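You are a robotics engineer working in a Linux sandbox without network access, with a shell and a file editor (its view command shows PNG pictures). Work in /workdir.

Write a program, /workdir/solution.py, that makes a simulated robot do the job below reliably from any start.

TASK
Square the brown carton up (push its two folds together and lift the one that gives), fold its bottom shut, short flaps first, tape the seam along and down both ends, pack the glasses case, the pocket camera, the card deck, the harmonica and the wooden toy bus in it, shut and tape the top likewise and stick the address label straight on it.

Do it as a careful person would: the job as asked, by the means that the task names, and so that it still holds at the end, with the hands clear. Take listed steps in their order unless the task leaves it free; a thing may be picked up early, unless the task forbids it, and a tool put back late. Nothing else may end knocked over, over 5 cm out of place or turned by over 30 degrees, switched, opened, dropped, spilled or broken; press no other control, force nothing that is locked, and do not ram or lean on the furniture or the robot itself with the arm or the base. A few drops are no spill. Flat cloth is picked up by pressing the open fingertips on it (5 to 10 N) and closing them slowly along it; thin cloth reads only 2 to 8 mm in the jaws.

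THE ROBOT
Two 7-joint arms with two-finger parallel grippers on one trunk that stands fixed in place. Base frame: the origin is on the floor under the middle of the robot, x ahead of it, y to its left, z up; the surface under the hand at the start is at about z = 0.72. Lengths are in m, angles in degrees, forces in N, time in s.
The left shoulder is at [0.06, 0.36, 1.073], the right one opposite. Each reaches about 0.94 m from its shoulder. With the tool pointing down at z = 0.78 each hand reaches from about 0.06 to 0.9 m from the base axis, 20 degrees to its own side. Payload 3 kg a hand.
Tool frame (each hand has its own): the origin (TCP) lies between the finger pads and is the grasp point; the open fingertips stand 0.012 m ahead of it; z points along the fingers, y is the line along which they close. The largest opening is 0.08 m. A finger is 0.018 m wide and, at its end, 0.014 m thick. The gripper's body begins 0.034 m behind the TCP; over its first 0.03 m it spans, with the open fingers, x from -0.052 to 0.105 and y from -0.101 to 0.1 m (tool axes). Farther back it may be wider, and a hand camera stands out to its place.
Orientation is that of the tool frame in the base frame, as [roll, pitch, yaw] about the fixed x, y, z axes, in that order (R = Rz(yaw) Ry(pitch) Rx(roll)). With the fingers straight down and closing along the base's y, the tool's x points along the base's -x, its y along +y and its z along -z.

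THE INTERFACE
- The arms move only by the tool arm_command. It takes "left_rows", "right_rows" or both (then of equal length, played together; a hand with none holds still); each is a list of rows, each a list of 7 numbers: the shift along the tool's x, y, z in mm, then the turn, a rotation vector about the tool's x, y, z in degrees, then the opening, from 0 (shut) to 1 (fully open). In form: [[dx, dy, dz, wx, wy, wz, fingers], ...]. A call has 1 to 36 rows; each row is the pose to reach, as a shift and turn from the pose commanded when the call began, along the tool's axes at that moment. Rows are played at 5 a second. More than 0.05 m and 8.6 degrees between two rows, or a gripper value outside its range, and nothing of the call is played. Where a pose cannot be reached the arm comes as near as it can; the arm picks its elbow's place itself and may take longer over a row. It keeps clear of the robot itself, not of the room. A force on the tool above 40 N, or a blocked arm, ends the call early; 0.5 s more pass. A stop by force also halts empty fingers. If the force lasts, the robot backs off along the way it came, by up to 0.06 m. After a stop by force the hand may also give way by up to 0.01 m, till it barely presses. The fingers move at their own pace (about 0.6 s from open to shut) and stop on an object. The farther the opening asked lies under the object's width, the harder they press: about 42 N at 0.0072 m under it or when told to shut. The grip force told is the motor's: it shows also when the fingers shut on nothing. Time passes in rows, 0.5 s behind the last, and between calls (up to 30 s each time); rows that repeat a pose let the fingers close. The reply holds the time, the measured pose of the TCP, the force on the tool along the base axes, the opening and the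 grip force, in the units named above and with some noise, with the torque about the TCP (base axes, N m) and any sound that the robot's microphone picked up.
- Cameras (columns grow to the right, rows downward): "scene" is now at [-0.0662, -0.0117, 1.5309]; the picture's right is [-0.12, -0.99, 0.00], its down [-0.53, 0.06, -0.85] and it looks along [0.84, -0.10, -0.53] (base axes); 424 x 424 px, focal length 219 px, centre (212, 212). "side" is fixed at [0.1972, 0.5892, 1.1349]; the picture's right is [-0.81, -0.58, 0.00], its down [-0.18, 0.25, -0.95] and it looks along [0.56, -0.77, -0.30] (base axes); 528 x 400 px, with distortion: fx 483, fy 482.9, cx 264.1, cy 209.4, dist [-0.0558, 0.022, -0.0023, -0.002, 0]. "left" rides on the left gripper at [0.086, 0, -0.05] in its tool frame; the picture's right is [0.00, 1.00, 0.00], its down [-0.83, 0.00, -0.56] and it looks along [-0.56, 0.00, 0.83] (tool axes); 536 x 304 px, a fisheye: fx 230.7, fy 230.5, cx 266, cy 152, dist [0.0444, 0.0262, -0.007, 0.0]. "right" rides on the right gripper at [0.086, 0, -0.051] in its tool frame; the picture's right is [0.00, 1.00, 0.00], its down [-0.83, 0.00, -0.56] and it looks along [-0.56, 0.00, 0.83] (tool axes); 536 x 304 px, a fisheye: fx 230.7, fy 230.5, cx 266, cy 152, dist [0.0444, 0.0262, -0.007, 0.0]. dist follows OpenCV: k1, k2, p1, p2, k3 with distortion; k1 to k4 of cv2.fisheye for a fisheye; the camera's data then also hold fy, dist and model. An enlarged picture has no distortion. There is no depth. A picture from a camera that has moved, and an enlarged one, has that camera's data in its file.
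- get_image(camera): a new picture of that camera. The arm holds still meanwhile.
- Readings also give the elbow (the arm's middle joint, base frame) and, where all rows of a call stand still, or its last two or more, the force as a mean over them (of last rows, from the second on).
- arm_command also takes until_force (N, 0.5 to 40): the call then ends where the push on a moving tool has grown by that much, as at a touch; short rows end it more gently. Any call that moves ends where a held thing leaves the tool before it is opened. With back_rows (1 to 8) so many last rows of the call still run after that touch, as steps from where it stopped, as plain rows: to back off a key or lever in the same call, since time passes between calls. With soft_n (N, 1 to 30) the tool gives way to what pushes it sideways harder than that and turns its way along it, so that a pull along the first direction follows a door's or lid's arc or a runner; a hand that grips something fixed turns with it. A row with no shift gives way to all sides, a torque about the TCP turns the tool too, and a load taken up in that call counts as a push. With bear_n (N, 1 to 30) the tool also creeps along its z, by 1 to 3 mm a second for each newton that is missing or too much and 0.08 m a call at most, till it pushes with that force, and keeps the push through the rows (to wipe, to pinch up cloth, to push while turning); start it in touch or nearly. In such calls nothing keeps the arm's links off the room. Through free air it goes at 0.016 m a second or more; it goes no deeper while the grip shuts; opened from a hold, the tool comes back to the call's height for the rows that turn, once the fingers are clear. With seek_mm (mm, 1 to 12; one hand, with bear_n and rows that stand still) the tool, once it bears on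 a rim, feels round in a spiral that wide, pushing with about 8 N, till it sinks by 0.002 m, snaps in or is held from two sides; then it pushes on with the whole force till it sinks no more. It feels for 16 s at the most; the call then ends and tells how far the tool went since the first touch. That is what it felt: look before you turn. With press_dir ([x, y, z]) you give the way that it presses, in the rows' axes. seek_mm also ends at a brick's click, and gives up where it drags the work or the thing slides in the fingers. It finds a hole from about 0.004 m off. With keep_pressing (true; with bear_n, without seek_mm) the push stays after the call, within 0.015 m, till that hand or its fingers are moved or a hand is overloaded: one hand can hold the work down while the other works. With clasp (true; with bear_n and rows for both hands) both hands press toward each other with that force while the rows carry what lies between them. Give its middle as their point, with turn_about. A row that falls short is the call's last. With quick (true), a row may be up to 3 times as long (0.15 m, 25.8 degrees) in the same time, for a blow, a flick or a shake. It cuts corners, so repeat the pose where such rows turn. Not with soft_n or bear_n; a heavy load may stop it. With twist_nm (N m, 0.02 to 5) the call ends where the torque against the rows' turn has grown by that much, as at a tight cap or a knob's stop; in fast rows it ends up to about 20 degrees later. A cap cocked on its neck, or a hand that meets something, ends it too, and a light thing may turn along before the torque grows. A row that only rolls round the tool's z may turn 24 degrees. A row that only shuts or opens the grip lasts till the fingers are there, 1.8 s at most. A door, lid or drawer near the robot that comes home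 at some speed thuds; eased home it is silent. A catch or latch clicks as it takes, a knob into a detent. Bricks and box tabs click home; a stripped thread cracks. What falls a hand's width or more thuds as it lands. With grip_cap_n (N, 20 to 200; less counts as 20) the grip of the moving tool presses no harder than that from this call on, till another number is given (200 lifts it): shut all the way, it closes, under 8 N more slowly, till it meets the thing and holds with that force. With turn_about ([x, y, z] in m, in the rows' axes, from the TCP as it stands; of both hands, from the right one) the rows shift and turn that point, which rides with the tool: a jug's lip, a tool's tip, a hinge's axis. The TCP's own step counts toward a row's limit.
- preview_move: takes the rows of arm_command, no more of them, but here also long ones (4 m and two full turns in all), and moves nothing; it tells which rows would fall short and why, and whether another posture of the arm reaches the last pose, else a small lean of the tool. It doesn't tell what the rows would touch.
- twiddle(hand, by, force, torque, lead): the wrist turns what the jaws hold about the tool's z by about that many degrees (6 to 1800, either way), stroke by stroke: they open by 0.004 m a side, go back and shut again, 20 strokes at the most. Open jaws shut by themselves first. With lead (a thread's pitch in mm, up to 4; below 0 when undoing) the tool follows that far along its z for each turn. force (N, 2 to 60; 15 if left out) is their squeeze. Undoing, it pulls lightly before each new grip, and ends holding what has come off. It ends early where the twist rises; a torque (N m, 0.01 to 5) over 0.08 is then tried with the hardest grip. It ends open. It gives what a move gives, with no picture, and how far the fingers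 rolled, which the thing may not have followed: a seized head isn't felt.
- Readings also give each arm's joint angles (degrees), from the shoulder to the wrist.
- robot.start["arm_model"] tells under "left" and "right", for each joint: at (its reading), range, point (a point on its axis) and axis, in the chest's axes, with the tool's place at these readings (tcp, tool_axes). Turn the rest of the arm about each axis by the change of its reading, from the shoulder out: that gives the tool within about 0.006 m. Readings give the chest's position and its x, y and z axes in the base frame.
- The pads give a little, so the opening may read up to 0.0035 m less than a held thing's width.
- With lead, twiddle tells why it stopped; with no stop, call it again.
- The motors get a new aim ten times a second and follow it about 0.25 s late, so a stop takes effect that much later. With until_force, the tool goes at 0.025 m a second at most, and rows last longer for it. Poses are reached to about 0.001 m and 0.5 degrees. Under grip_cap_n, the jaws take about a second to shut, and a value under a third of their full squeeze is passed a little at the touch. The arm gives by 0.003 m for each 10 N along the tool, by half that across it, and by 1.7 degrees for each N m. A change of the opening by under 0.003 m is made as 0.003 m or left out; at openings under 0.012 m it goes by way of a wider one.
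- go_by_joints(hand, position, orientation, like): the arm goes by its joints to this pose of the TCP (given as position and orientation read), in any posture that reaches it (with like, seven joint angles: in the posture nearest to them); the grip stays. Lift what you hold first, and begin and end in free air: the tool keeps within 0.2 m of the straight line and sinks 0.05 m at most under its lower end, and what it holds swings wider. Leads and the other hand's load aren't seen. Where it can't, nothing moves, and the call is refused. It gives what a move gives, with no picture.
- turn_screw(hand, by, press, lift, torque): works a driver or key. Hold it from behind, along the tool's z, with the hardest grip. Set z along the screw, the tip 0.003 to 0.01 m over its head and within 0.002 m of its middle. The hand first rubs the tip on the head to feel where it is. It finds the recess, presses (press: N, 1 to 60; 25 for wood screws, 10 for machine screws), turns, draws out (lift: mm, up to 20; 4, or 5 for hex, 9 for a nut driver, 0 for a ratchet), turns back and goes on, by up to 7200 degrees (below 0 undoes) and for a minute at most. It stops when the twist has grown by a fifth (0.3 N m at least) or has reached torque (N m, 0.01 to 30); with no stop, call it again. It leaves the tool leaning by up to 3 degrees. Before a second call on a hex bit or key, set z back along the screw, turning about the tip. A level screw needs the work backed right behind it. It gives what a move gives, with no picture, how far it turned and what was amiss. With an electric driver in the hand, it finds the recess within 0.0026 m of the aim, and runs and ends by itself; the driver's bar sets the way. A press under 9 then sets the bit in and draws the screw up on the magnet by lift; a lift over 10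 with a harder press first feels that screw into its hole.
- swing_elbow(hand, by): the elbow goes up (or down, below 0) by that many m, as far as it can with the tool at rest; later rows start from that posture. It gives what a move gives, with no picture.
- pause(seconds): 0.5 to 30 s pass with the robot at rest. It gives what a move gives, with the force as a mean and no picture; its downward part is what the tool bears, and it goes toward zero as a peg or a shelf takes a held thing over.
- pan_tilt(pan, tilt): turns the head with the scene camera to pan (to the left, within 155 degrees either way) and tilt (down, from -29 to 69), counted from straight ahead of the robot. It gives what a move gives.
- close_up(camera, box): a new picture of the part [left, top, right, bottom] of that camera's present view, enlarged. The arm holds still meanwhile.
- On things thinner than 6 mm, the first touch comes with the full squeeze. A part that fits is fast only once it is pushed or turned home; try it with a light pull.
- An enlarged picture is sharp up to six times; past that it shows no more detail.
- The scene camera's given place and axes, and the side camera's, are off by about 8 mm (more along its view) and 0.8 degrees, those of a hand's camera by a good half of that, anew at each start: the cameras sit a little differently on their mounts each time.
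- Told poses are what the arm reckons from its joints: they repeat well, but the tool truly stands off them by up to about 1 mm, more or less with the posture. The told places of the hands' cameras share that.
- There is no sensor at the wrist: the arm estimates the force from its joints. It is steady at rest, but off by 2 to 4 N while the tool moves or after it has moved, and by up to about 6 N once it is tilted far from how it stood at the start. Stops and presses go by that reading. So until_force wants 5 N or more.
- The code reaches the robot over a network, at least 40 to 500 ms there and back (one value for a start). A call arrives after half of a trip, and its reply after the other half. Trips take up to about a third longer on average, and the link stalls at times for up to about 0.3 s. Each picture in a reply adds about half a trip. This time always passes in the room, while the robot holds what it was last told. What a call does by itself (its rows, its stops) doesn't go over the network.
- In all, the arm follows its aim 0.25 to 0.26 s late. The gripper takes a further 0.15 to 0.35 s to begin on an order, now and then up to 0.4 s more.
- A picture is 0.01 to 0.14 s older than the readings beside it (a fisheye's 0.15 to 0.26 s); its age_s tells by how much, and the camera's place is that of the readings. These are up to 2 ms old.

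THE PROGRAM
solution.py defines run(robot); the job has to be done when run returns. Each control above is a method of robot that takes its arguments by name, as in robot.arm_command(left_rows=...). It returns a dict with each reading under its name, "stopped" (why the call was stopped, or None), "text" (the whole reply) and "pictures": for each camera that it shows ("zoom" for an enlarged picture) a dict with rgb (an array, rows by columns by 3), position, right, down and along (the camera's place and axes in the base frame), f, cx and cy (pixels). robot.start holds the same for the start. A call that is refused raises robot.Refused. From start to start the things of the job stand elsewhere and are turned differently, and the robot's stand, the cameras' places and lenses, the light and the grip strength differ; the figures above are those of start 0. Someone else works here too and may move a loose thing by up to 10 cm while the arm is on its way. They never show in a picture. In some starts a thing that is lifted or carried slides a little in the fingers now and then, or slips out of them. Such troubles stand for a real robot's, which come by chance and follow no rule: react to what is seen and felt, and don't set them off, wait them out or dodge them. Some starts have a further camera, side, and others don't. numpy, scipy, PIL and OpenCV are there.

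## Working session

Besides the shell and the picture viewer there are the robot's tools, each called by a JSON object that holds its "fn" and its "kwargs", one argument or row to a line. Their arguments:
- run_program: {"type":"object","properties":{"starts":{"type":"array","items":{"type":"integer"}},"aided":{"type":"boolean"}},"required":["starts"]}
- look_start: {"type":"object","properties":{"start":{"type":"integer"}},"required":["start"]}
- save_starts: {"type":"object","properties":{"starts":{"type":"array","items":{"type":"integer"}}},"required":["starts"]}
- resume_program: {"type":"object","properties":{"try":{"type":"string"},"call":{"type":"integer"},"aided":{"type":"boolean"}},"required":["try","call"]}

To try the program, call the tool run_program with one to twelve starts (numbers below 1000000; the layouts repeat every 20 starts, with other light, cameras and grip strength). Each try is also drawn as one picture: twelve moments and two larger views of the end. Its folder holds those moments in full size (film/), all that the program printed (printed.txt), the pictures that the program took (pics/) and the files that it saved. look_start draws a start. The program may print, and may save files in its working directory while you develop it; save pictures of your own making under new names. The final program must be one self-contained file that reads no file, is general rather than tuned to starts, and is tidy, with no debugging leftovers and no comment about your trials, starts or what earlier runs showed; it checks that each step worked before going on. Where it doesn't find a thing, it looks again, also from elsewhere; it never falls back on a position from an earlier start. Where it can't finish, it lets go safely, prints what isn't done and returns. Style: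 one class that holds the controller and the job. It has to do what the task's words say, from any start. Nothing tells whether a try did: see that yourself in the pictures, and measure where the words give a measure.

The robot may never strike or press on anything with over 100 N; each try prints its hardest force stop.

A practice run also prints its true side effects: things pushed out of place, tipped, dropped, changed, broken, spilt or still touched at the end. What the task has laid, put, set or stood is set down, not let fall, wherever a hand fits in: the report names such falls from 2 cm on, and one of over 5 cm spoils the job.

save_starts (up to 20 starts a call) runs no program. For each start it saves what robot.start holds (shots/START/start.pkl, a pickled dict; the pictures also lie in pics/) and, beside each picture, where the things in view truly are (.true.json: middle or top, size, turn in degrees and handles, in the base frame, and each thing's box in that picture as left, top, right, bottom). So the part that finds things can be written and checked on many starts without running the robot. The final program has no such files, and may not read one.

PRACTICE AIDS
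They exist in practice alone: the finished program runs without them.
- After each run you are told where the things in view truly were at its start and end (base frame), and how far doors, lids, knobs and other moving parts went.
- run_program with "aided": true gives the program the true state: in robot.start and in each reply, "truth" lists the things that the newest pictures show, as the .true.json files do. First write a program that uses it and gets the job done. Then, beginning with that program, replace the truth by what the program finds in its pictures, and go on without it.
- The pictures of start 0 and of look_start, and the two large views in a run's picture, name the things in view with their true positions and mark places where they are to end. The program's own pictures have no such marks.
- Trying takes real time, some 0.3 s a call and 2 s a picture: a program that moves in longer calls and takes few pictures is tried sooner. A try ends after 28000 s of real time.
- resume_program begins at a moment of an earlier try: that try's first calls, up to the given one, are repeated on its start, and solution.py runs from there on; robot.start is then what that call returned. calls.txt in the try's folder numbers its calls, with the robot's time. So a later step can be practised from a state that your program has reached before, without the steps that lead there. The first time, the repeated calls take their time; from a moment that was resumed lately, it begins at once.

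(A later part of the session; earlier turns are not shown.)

{"fn": "run_program", "kwargs": {
  "starts": [3,8],
  "aided": true
}}

```text
start 3: the program ran to its end; ended at 760 s after 335 calls; force stops 0; side effects: none; picture: runs/071_start3/film.png
truly, at the start (base frame, m): brown carton middle [0.719, -0.141, 0.731], turned -92.0 degrees; glasses case middle [0.893, 0.082, 0.746], turned -92.0 degrees; brown carton inside top [0.675, -0.139, 0.812], turned -92.0 degrees; pocket camera middle [0.796, 0.161, 0.743], turned -92.0 degrees; card deck middle [0.791, 0.04, 0.738], turned -92.0 degrees; harmonica middle [0.683, 0.09, 0.739], turned -92.0 degrees; wooden toy bus middle [0.695, -0.495, 0.746], turned -92.0 degrees; address label middle [0.825, -0.51, 0.804], turned -92.0 degrees; brown carton back bottom flap middle [0.622, -0.297, 0.74], turned to 0.0 degrees (shut 90.0, open 0.0); brown carton right bottom flap middle [0.624, -0.328, 0.734], turned to -0.0 degrees (shut 90.0, open 0.0); brown carton back wall middle [0.713, -0.301, 0.74], turned to 178.0 degrees (shut 90.0, open 0.0); brown carton front bottom flap middle [0.628, -0.138, 0.731], turned to 0.0 degrees (shut 90.0, open 0.0); brown carton left bottom flap middle [0.633, -0.108, 0.737], turned to 0.0 degrees (shut 90.0, open 0.0); green work board middle [0.745, -0.242, 0.724], turned -92.0 degrees; brown carton left wall middle [0.72, -0.111, 0.737], turned to 2.0 degrees (shut 90.0, open 0.0); brown carton back top flap middle [0.804, -0.304, 0.74], turned to 0.0 degrees (shut 90.0, open 0.0)
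truly, at the end (base frame, m): brown carton middle [0.613, -0.209, 0.781], turned 95.0 degrees; glasses case middle [0.703, -0.243, 0.753], turned 3.0 degrees; brown carton inside top [0.694, -0.203, 0.737], turned 95.0 degrees; pocket camera middle [0.688, -0.125, 0.75], turned 2.0 degrees; card deck middle [0.791, 0.04, 0.738], turned -92.0 degrees; harmonica middle [0.683, 0.09, 0.739], turned -92.0 degrees; wooden toy bus middle [0.695, -0.496, 0.746], turned -92.0 degrees; address label middle [0.825, -0.511, 0.804], turned -92.0 degrees; brown carton right top flap middle [0.686, -0.094, 0.869], turned to -1.5 degrees (shut 90.0, open 0.0); brown carton left top flap middle [0.704, -0.318, 0.869], turned to -0.0 degrees (shut 90.0, open 0.0); brown carton front top flap middle [0.589, -0.211, 0.865], turned to -36.3 degrees (shut 90.0, open 0.0); brown carton right wall middle [0.686, -0.095, 0.781], turned to 92.3 degrees (shut 90.0, open 0.0); brown carton back top flap middle [0.801, -0.201, 0.865], turned to -36.5 degrees (shut 90.0, open 0.0); brown carton left wall middle [0.704, -0.318, 0.781], turned to 92.3 degrees (shut 90.0, open 0.0); brown carton right bottom flap middle [0.687, -0.135, 0.734], turned to 89.8 degrees (shut 90.0, open 0.0); brown carton back wall middle [0.777, -0.203, 0.781], turned to 87.7 degrees (shut 90.0, open 0.0)
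truly, parts that move: brown carton back bottom flap turns from 90 (shut) to 0 (open) degrees: 0 at the start, 0 to 90.3 on the way, 90.1 at the end; brown carton right bottom flap turns from 90 (shut) to 0 (open) degrees: -0 at the start, -0 to 145.9 on the way, 89.8 at the end; brown carton back wall turns from 90 (shut) to 0 (open) degrees: 178 at the start, 45.7 to 178 on the way, 87.7 at the end; brown carton front bottom flap turns from 90 (shut) to 0 (open) degrees: 0 at the start, -2.7 to 90.3 on the way, 90.1 at the end; brown carton left bottom flap turns from 90 (shut) to 0 (open) degrees: 0 at the start, 0 to 145.5 on the way, 89.8 at the end; brown carton left wall turns from 90 (shut) to 0 (open) degrees: 2 at the start, 2 to 100.3 on the way, 92.3 at the end; brown carton back top flap turns from 90 (shut) to 0 (open) degrees: 0 at the start, -70.6 to 1.5 on the way, -36.5 at the end; top bedroom chest drawer slides from 0 (shut) to 313 (open) mm: 0 at the start, 0 to 0 on the way, 0 at the end
Trying again: stopped in row 6 (left hand): the force on the tool changed by as much as was asked; the commanded pose now lies on the row's line, as far along as the tool got
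Trying again: stopped in row 3 (right hand): the arm was blocked (forearm on something outside); the commanded pose is now the measured one
Trying again: no clear grasp on the glasses case
Trying again: no clear grasp on the glasses case
Trying again: no clear grasp on the glasses case
Gave up (no clear grasp on the glasses case). Not done: pack the glasses case; pack the card deck; pack the toy bus; pack the harmonica; fold the short top flaps; turn it for taping; fold the long top flaps; tape the top; stick the label on; take the hands away.

start 8: the program ran to its end; ended at 1133 s after 533 calls; force stops 3, the hardest at 49 N; side effects: none; picture: runs/071_start8/film.png
truly, at the start (base frame, m): brown carton middle [0.705, -0.11, 0.731], turned -90.0 degrees; glasses case middle [0.87, 0.12, 0.746], turned -90.0 degrees; brown carton inside top [0.66, -0.11, 0.812], turned -90.0 degrees; pocket camera middle [0.77, 0.195, 0.743], turned -90.0 degrees; card deck middle [0.77, 0.074, 0.738], turned -90.0 degrees; harmonica middle [0.66, 0.12, 0.739], turned -90.0 degrees; wooden toy bus middle [0.695, -0.465, 0.746], turned -90.0 degrees; address label middle [0.825, -0.475, 0.804], turned -90.0 degrees; brown carton back bottom flap middle [0.614, -0.27, 0.74], turned to 0.0 degrees (shut 90.0, open 0.0); small soap dish middle [0.785, 0.43, 0.732], turned -90.0 degrees; brown carton right bottom flap middle [0.617, -0.3, 0.734], turned to -0.0 degrees (shut 90.0, open 0.0); brown carton back wall middle [0.705, -0.27, 0.74], turned to 178.0 degrees (shut 90.0, open 0.0); shampoo bottle middle [0.89, 0.435, 0.764], turned -90.0 degrees; round guest soap middle [0.775, 0.51, 0.73], turned -90.0 degrees; brown carton front bottom flap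 middle [0.614, -0.11, 0.731], turned to 0.0 degrees (shut 90.0, open 0.0); brown carton left bottom flap middle [0.618, -0.08, 0.737], turned to 0.0 degrees (shut 90.0, open 0.0)
truly, at the end (base frame, m): brown carton middle [0.715, -0.238, 0.781], turned 178.0 degrees; glasses case middle [0.799, -0.161, 0.753], turned 87.0 degrees; brown carton inside top [0.718, -0.156, 0.737], turned 178.0 degrees; pocket camera middle [0.637, -0.143, 0.75], turned -93.0 degrees; card deck middle [0.719, -0.154, 0.742], turned 90.0 degrees; harmonica middle [0.717, -0.153, 0.795], turned 89.0 degrees; wooden toy bus middle [0.719, -0.153, 0.768], turned 90.0 degrees; address label middle [0.825, -0.475, 0.804], turned -90.0 degrees; brown carton back top flap middle [0.722, -0.077, 0.873], turned to 4.3 degrees (shut 90.0, open 0.0); brown carton front top flap middle [0.715, -0.234, 0.873], turned to 4.4 degrees (shut 90.0, open 0.0); brown carton left top flap middle [0.79, -0.159, 0.834], turned to 81.7 degrees (shut 90.0, open 0.0); brown carton right top flap middle [0.647, -0.153, 0.833], turned to 82.6 degrees (shut 90.0, open 0.0); brown carton left wall middle [0.83, -0.161, 0.781], turned to 89.9 degrees (shut 90.0, open 0.0); brown carton back wall middle [0.722, -0.074, 0.781], turned to 90.1 degrees (shut 90.0, open 0.0); brown carton right wall middle [0.607, -0.151, 0.781], turned to 89.9 degrees (shut 90.0, open 0.0); brown carton left bottom flap middle [0.79, -0.159, 0.734], turned to 89.7 degrees (shut 90.0, open 0.0)
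truly, parts that move: brown carton back bottom flap turns from 90 (shut) to 0 (open) degrees: 0 at the start, 0 to 90.3 on the way, 90 at the end; brown carton right bottom flap turns from 90 (shut) to 0 (open) degrees: -0 at the start, -0 to 144.7 on the way, 89.7 at the end; brown carton back wall turns from 90 (shut) to 0 (open) degrees: 178 at the start, 45.4 to 178 on the way, 90.1 at the end; brown carton front bottom flap turns from 90 (shut) to 0 (open) degrees: 0 at the start, -2.7 to 90.3 on the way, 90 at the end; brown carton left bottom flap turns from 90 (shut) to 0 (open) degrees: 0 at the start, 0 to 144.7 on the way, 89.7 at the end; brown carton back top flap turns from 90 (shut) to 0 (open) degrees: 0 at the start, -69.8 to 27.9 on the way, 4.3 at the end; top bedroom chest drawer slides from 0 (shut) to 313 (open) mm: 0 at the start, 0 to 0 on the way, 0 at the end; brown carton left wall turns from 90 (shut) to 0 (open) degrees: 2 at the start, 2 to 134.6 on the way, 89.9 at the end
Trying again: stopped in row 8 (right hand): the held thing left the tool; the commanded pose is now the measured one
Trying again: stopped in row 12 (right hand): the held thing left the tool; the commanded pose is now the measured one
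Trying again: no clear grasp on the card deck
Trying again: stopped in row 11 (right hand): the held thing left the tool; the commanded pose is now the measured one
Trying again: stopped in row 22 (right hand): the force on the tool passed its limit at 44 N (the readings are from after the stop); the commanded pose is now the measured one
Trying again: stopped in row 12 (right hand): the force on the tool passed its limit at 49 N (the readings are from after the stop); the commanded pose is now the measured one
Trying again: stopped in row 12 (right hand): the force on the tool passed its limit at 42 N (the readings are from after the stop); the commanded pose is now the measured one
Gave up (stopped in row 12 (right hand): the force on the tool passed its limit at 42 N (the readings are from after the stop); the commanded pose is now the measured one). Not done: fold the long top flaps; tape the top; stick the label on; take the hands away.
```

```bash
cd /workdir; wc -l w/src/*.py w/dev.py w/lib.py; ls runs | tail
```

```text
   41 w/src/a_head.py
  229 w/src/b_geom.py
  296 w/src/c_vision.py
  760 w/src/d_job.py
  123 w/dev.py
   42 w/lib.py
 1491 total
067_start3
067_start5
067_start7
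068_start1
068_start3
069_start3
069_start8
070_start3
071_start3
071_start8
```

```bash
cd /workdir; cat w/src/a_head.py w/src/b_geom.py
```

```text
"""Make up a carton, pack it, tape it and label it with two arms.

Things are found by fitting simple solids to their outlines against the green work board. The same
fit first calibrates the cameras. Lengths are in m, angles in degrees, forces in N.
"""
from itertools import product

import cv2
import numpy as np
from scipy.spatial.transform import Rotation

HANDS, CAMERAS, SIDE = ("left", "right"), ("left", "right", "scene"), {"left": 1, "right": -1}
UP = np.array([0.0, 0.0, 1.0])
DOWN = np.diag([-1.0, 1.0, -1.0])

# The carton: half its inner length and width, its card, its flaps, and half a wall's height at a
# long and at a short flap's crease.
HALF_LONG, HALF_SHORT, CARD, FLAP = 0.11, 0.08, 0.0035, 0.081
CREASE_LONG, CREASE_SHORT = 0.0505, 0.0465
WALL_LONG, WALL_SHORT = HALF_LONG + CARD / 2, HALF_SHORT + CARD / 2

# How high the carton's middle is when it stands on open flaps and on its shut bottom.
MIDDLE = {"inverted": CREASE_LONG + FLAP, "upright": CREASE_LONG + CARD / 2}

# Where the arms work best on the carton (x, y, direction of its length).
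FOLD_PLACE, TAPE_PLACE = (0.68, -0.13, 90.0), (0.703, -0.169, -19.0)
FLIP_PLACE, PACK_PLACE = (0.69, -0.14, -12.0), (0.684, -0.22, 90.0)

# The goods in packing order: size, colour, the grasp's height and greatest sideways lean, then how each
# is laid in the carton: the hand's lean (it is pushed to that end afterwards) and the grasp's height.
GOODS = {
    "pocket camera": dict(size=(0.092, 0.053, 0.02), colour="grey", grasp=0.019, lean=8, tip=-25, laid=0.031),
    "glasses case": dict(size=(0.143, 0.053, 0.034), colour="red", grasp=0.02, lean=12, tip=25, laid=0.034),
    "card deck": dict(size=(0.087, 0.056, 0.02), colour="blue", grasp=0.019, lean=8, tip=0, laid=0.022),
    "toy bus": dict(size=(0.088, 0.031, 0.034), colour="yellow", grasp=0.029, lean=20, tip=0, laid=0.051),
    "harmonica": dict(size=(0.099, 0.025, 0.017), colour="grey", grasp=0.018, lean=8, tip=0, laid=0.072),
}

# The tape gun on its side, from the point where it is gripped: x along the handle. Then the label.
GUN_GRIP_HEIGHT, GUN_ROLLER = 0.0275, np.array([0.19, -0.034, 0.0015])
LABEL_LENGTH, LABEL_WIDTH, LABEL_HEIGHT, LABEL_PINCH = 0.114, 0.076, 0.075, 0.022


# ---------------------------------------------------------------------------------------- geometry

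def unit(v):
    v = np.asarray(v, float)
    return v / np.linalg.norm(v, axis=-1, keepdims=True)


def sin(angle):
    return np.sin(np.radians(angle))


def cos(angle):
    return np.cos(np.radians(angle))


def about(axis, angle):
    return Rotation.from_rotvec(np.asarray(axis, float) * angle, degrees=True).as_matrix()


def rx(angle):
    return about([1, 0, 0], angle)


def ry(angle):
    return about([0, 1, 0], angle)


def rz(angle):
    return about([0, 0, 1], angle)


def heading(angle):
    return np.array([cos(angle), sin(angle), 0.0])


def wrap(angle, centre=0.0, period=180.0):
    """The angle that equals this one but for whole periods and lies nearest to centre."""
    return centre + (angle - centre + period / 2) % period - period / 2


def frame(z, x):
    z = unit(z)
    x = unit(x - z * (x @ z))
    return np.column_stack([x, np.cross(z, x), z])


def at(point, z):
    return np.array([point[0], point[1], z])


# A solid is a convex prism: an array [2, n, 3] of the corners of its two ends.

def slab(corner, u, v, w):
    ring = corner + np.array([0 * u, u, u + v, v])
    return np.array([ring, ring + w])


def block(length, width, low, high, x=0.0, y=0.0, bevel=0.0):
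    a, b = length / 2, width / 2
    half = [(a, bevel - b), (a, b - bevel), (a - bevel, b), (bevel - a, b)] if bevel else [(a, -b), (a, b)]
    ring = half + [(-p, -q) for p, q in half]
    return np.array([[(x + p, y + q, z) for p, q in ring] for z in (low, high)])


def drum(radius, low, high, x=0.0, y=0.0):
    return np.array([[(x + radius * cos(a), y + radius * sin(a), z) for a in range(0, 360, 12)] for z in (low, high)])


def placed(solids, position, turn):
    return [s @ turn.T + position for s in solids]


def faces(solid):
    """Outward normals and offsets of a solid's sides, then of its two ends."""
    low, high = solid
    along = np.roll(low, -1, 0) - low
    end = np.cross(along[0], along[1])
    normals = unit(np.vstack([np.cross(along, high - low), end, end]))
    points = np.vstack([low, low[0], high[0]])
    normals *= np.sign(np.sum(normals * (points - solid.mean((0, 1))), 1))[:, None]
    return normals, np.sum(normals * points, 1)


def hides(solid, eye, points):
    """Which points lie in or behind the solid, seen from eye."""
    normals, offsets = faces(solid)
    slope = (points - eye) @ normals.T
    cross = (offsets - normals @ eye) / np.where(np.abs(slope) < 1e-12, 1e-12, slope)
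    enter = np.where(slope < 0, cross, 0).max(1)
    leave = np.where(slope >= 0, cross, 1).min(1)
    return np.maximum(enter, 0) < np.minimum(leave, 1)


def clearance(points, solids):
    """The least distance (a lower bound) from any of the points to any of the solids."""
    return min(((points @ n.T - d).max(-1).min() for n, d in map(faces, solids)), default=1.0)


def carton_solids(corner=90.0, upper=(0, 0, 0, 0), lower=(0, 0, 0, 0)):
    """Walls and flaps about the carton's middle: x along it, z through it.

    corner is the angle between the walls. The flaps are given by how far they are folded in, in the
    order +y, -x, -y, +x.
    """
    a, b = np.array([HALF_LONG, 0, 0]), HALF_SHORT * heading(corner)
    ring = [a + b, b - a, -a - b, a - b]
    solids = []
    for k in range(4):
        start, run = ring[k], ring[(k + 1) % 4] - ring[k]
        along = unit(run)
        out = np.cross(along, UP)
        crease = CREASE_SHORT if k % 2 else CREASE_LONG
        solids.append(slab(start - UP * CREASE_LONG, run, out * CARD, UP * 2 * CREASE_LONG))
        for side, fold in ((1, upper[k]), (-1, lower[k])):
            reach, face = side * UP * cos(fold) - out * sin(fold), out * cos(fold) + side * UP * sin(fold)
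            root = start + along * 0.003 + (out - face) * CARD / 2 + side * UP * crease
            solids.append(slab(root, run - along * 0.006, reach * FLAP, face * CARD))
    return solids


def hand_solids(opening):
    """A hand in its tool's axes: two fingers, body, the bulge behind it, camera and wrist."""
    gap = opening * 0.04
    fingers = [np.array([[(x, side * (gap + y), z) for y, z in
                          ((0, 0.012), (0.014, 0.012), (0.024, -0.012), (0.024, -0.034), (0, -0.034))]
                         for x in (-0.01, 0.01)]) for side in (-1, 1)]
    camera = np.array([[(x, y, z) for x, z in ((0.096, -0.05), (0.105, -0.068), (0.07, -0.11), (0.02, -0.11),
                                               (0.02, -0.06), (0.07, -0.04))] for y in (-0.022, 0.022)])
    return fingers + [block(0.044, 0.2, -0.11, -0.034), block(0.032, 0.05, -0.085, -0.044, x=-0.036),
                      camera, block(0.09, 0.09, -0.26, -0.108, bevel=0.026)]


def edge_points(solids):
    points = []
    for low, high in solids:
        for a, b in zip(np.vstack([low, low, high]), np.vstack([high, np.roll(low, 1, 0), np.roll(high, 1, 0)])):
            points.append(np.linspace(a, b, int(np.linalg.norm(b - a) / 0.012) + 2))
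    return np.vstack(points)


def thing_bodies(name, place, floor):
    """The bodies of one of the goods, the tape gun or the label, at a place (x, y, direction)."""
    if name == "tape gun":
        bodies = [[block(0.127, 0.02, 0.014, 0.044, x=-0.0395)], [drum(0.0533, 0.007, 0.0555, 0.0835, 0.0273)],
                  [drum(0.038, 0.055, 0.056, 0.0835, 0.0273)]]
    elif name == "label":
        bodies = [[block(LABEL_LENGTH + 0.001, LABEL_WIDTH + 0.0005, LABEL_HEIGHT, LABEL_HEIGHT + 0.001)]]
    else:
        length, width, height = GOODS[name]["size"]
        bodies = [[block(length, width, 0.006 if name == "toy bus" else 0, height)]]
        if name == "glasses case":
            bodies = [[block(length, width, 0.01, 0.025, bevel=0.008),
                       block(length - 0.014, width - 0.014, 0.002, height, bevel=0.005)]]
    return [placed(body, at(place, floor), rz(place[2])) for body in bodies]


def carton_body(form, values, floor):
    """The carton's solids. values: x, y, direction, corner angle and the four upper flaps' angles."""
    if form == "lying":
        turn = rz(values[2]) @ np.array([[0, 0, -1.0], [-1, 0, 0], [0, 1, 0]])
        return placed(carton_solids(values[3]), at(values, floor + CARD + HALF_SHORT * sin(values[3])), turn)
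    solids = carton_solids(values[3], values[4:8], [90 if form == "upright" else 0] * 4)
    return placed(solids, at(values, floor + MIDDLE[form]), rz(values[2]))


def obstacle(name, place, floor):
    """The room that a thing takes up; the label's includes its feeder."""
    if name == "tape gun":
        solids = [block(0.135, 0.03, 0, 0.046, x=-0.04), block(0.175, 0.126, 0, 0.058, 0.115, 0.017)]
    elif name == "label":
        solids = [block(0.12, 0.12, 0, LABEL_HEIGHT + 0.001, x=0.026),
                  block(LABEL_LENGTH, LABEL_WIDTH, LABEL_HEIGHT - 0.005, LABEL_HEIGHT + 0.001)]
    else:
        length, width, height = GOODS[name]["size"]
        solids = [block(length + 0.002, width + 0.004, 0, max(height, 0.028 if name == "pocket camera" else 0.02))]
    return placed(solids, at(place, floor), rz(place[2]))


def stretch(hand, position, turn):
    """How far the arm's wrist joint is from its shoulder (0.719 at most), and where it is."""
    shoulder = np.array([0.06, 0.36 * SIDE[hand], 1.073])
    offset = position - 0.2104 * turn[:, 2] - shoulder
    offset -= 0.088 * unit(offset - turn[:, 2] * (offset @ turn[:, 2]))
    return np.linalg.norm(offset), shoulder + offset


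def within_reach(hand, pose):
    """The pose, drawn toward the robot as far as the arm's length asks."""
    position, turn, opening = pose
    while stretch(hand, position, turn)[0] > 0.695:
        position = position + 0.01 * unit(at([0.06, 0.36 * SIDE[hand]], position[2]) - position)
    return position, turn, opening


def split_turn(hand, turn):
    """A hand's orientation as its lean from upright (a rotation vector) and a yaw within its wrist's range."""
    axis = np.cross(-UP, turn[:, 2])
    lean = axis / max(np.linalg.norm(axis), 1e-12) * np.degrees(np.arctan2(np.linalg.norm(axis), -turn[2, 2]))
    level = about(lean, -1) @ turn @ DOWN
    return np.r_[lean, wrap(np.degrees(np.arctan2(level[1, 0], level[0, 0])), -30 * SIDE[hand], 360)]


def join_turn(parts):
    return about(parts[:3], 1) @ rz(parts[3]) @ DOWN


def grasp_turn(direction, tilt=0.0, lean=0.0):
    """A hand with its camera opposite a direction, tilted toward that direction and leaning across it."""
    return rz(direction) @ rx(lean) @ ry(tilt) @ DOWN


def touching(point, normal, turn, press=0.0, opening=0.0):
    """The pose in which the fingertips lie on a surface, pressed into it by a distance."""
    local = np.abs(turn.T @ normal)
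    standoff = 0.009 * local[0] + (0.014 + 0.04 * opening) * local[1]
    return point + normal * (standoff - press) - turn[:, 2] * 0.012, turn, opening


def moved(pose, shift=(0, 0, 0), opening=None):
    return pose[0] + shift, pose[1], pose[2] if opening is None else opening


def tween(keys, count):
    """count rows that run evenly through a table of keys, the first left out."""
    keys = np.array(keys, float)
    return np.column_stack([np.interp(np.linspace(0, len(keys) - 1, count + 1)[1:], range(len(keys)), column)
                            for column in keys.T])
```

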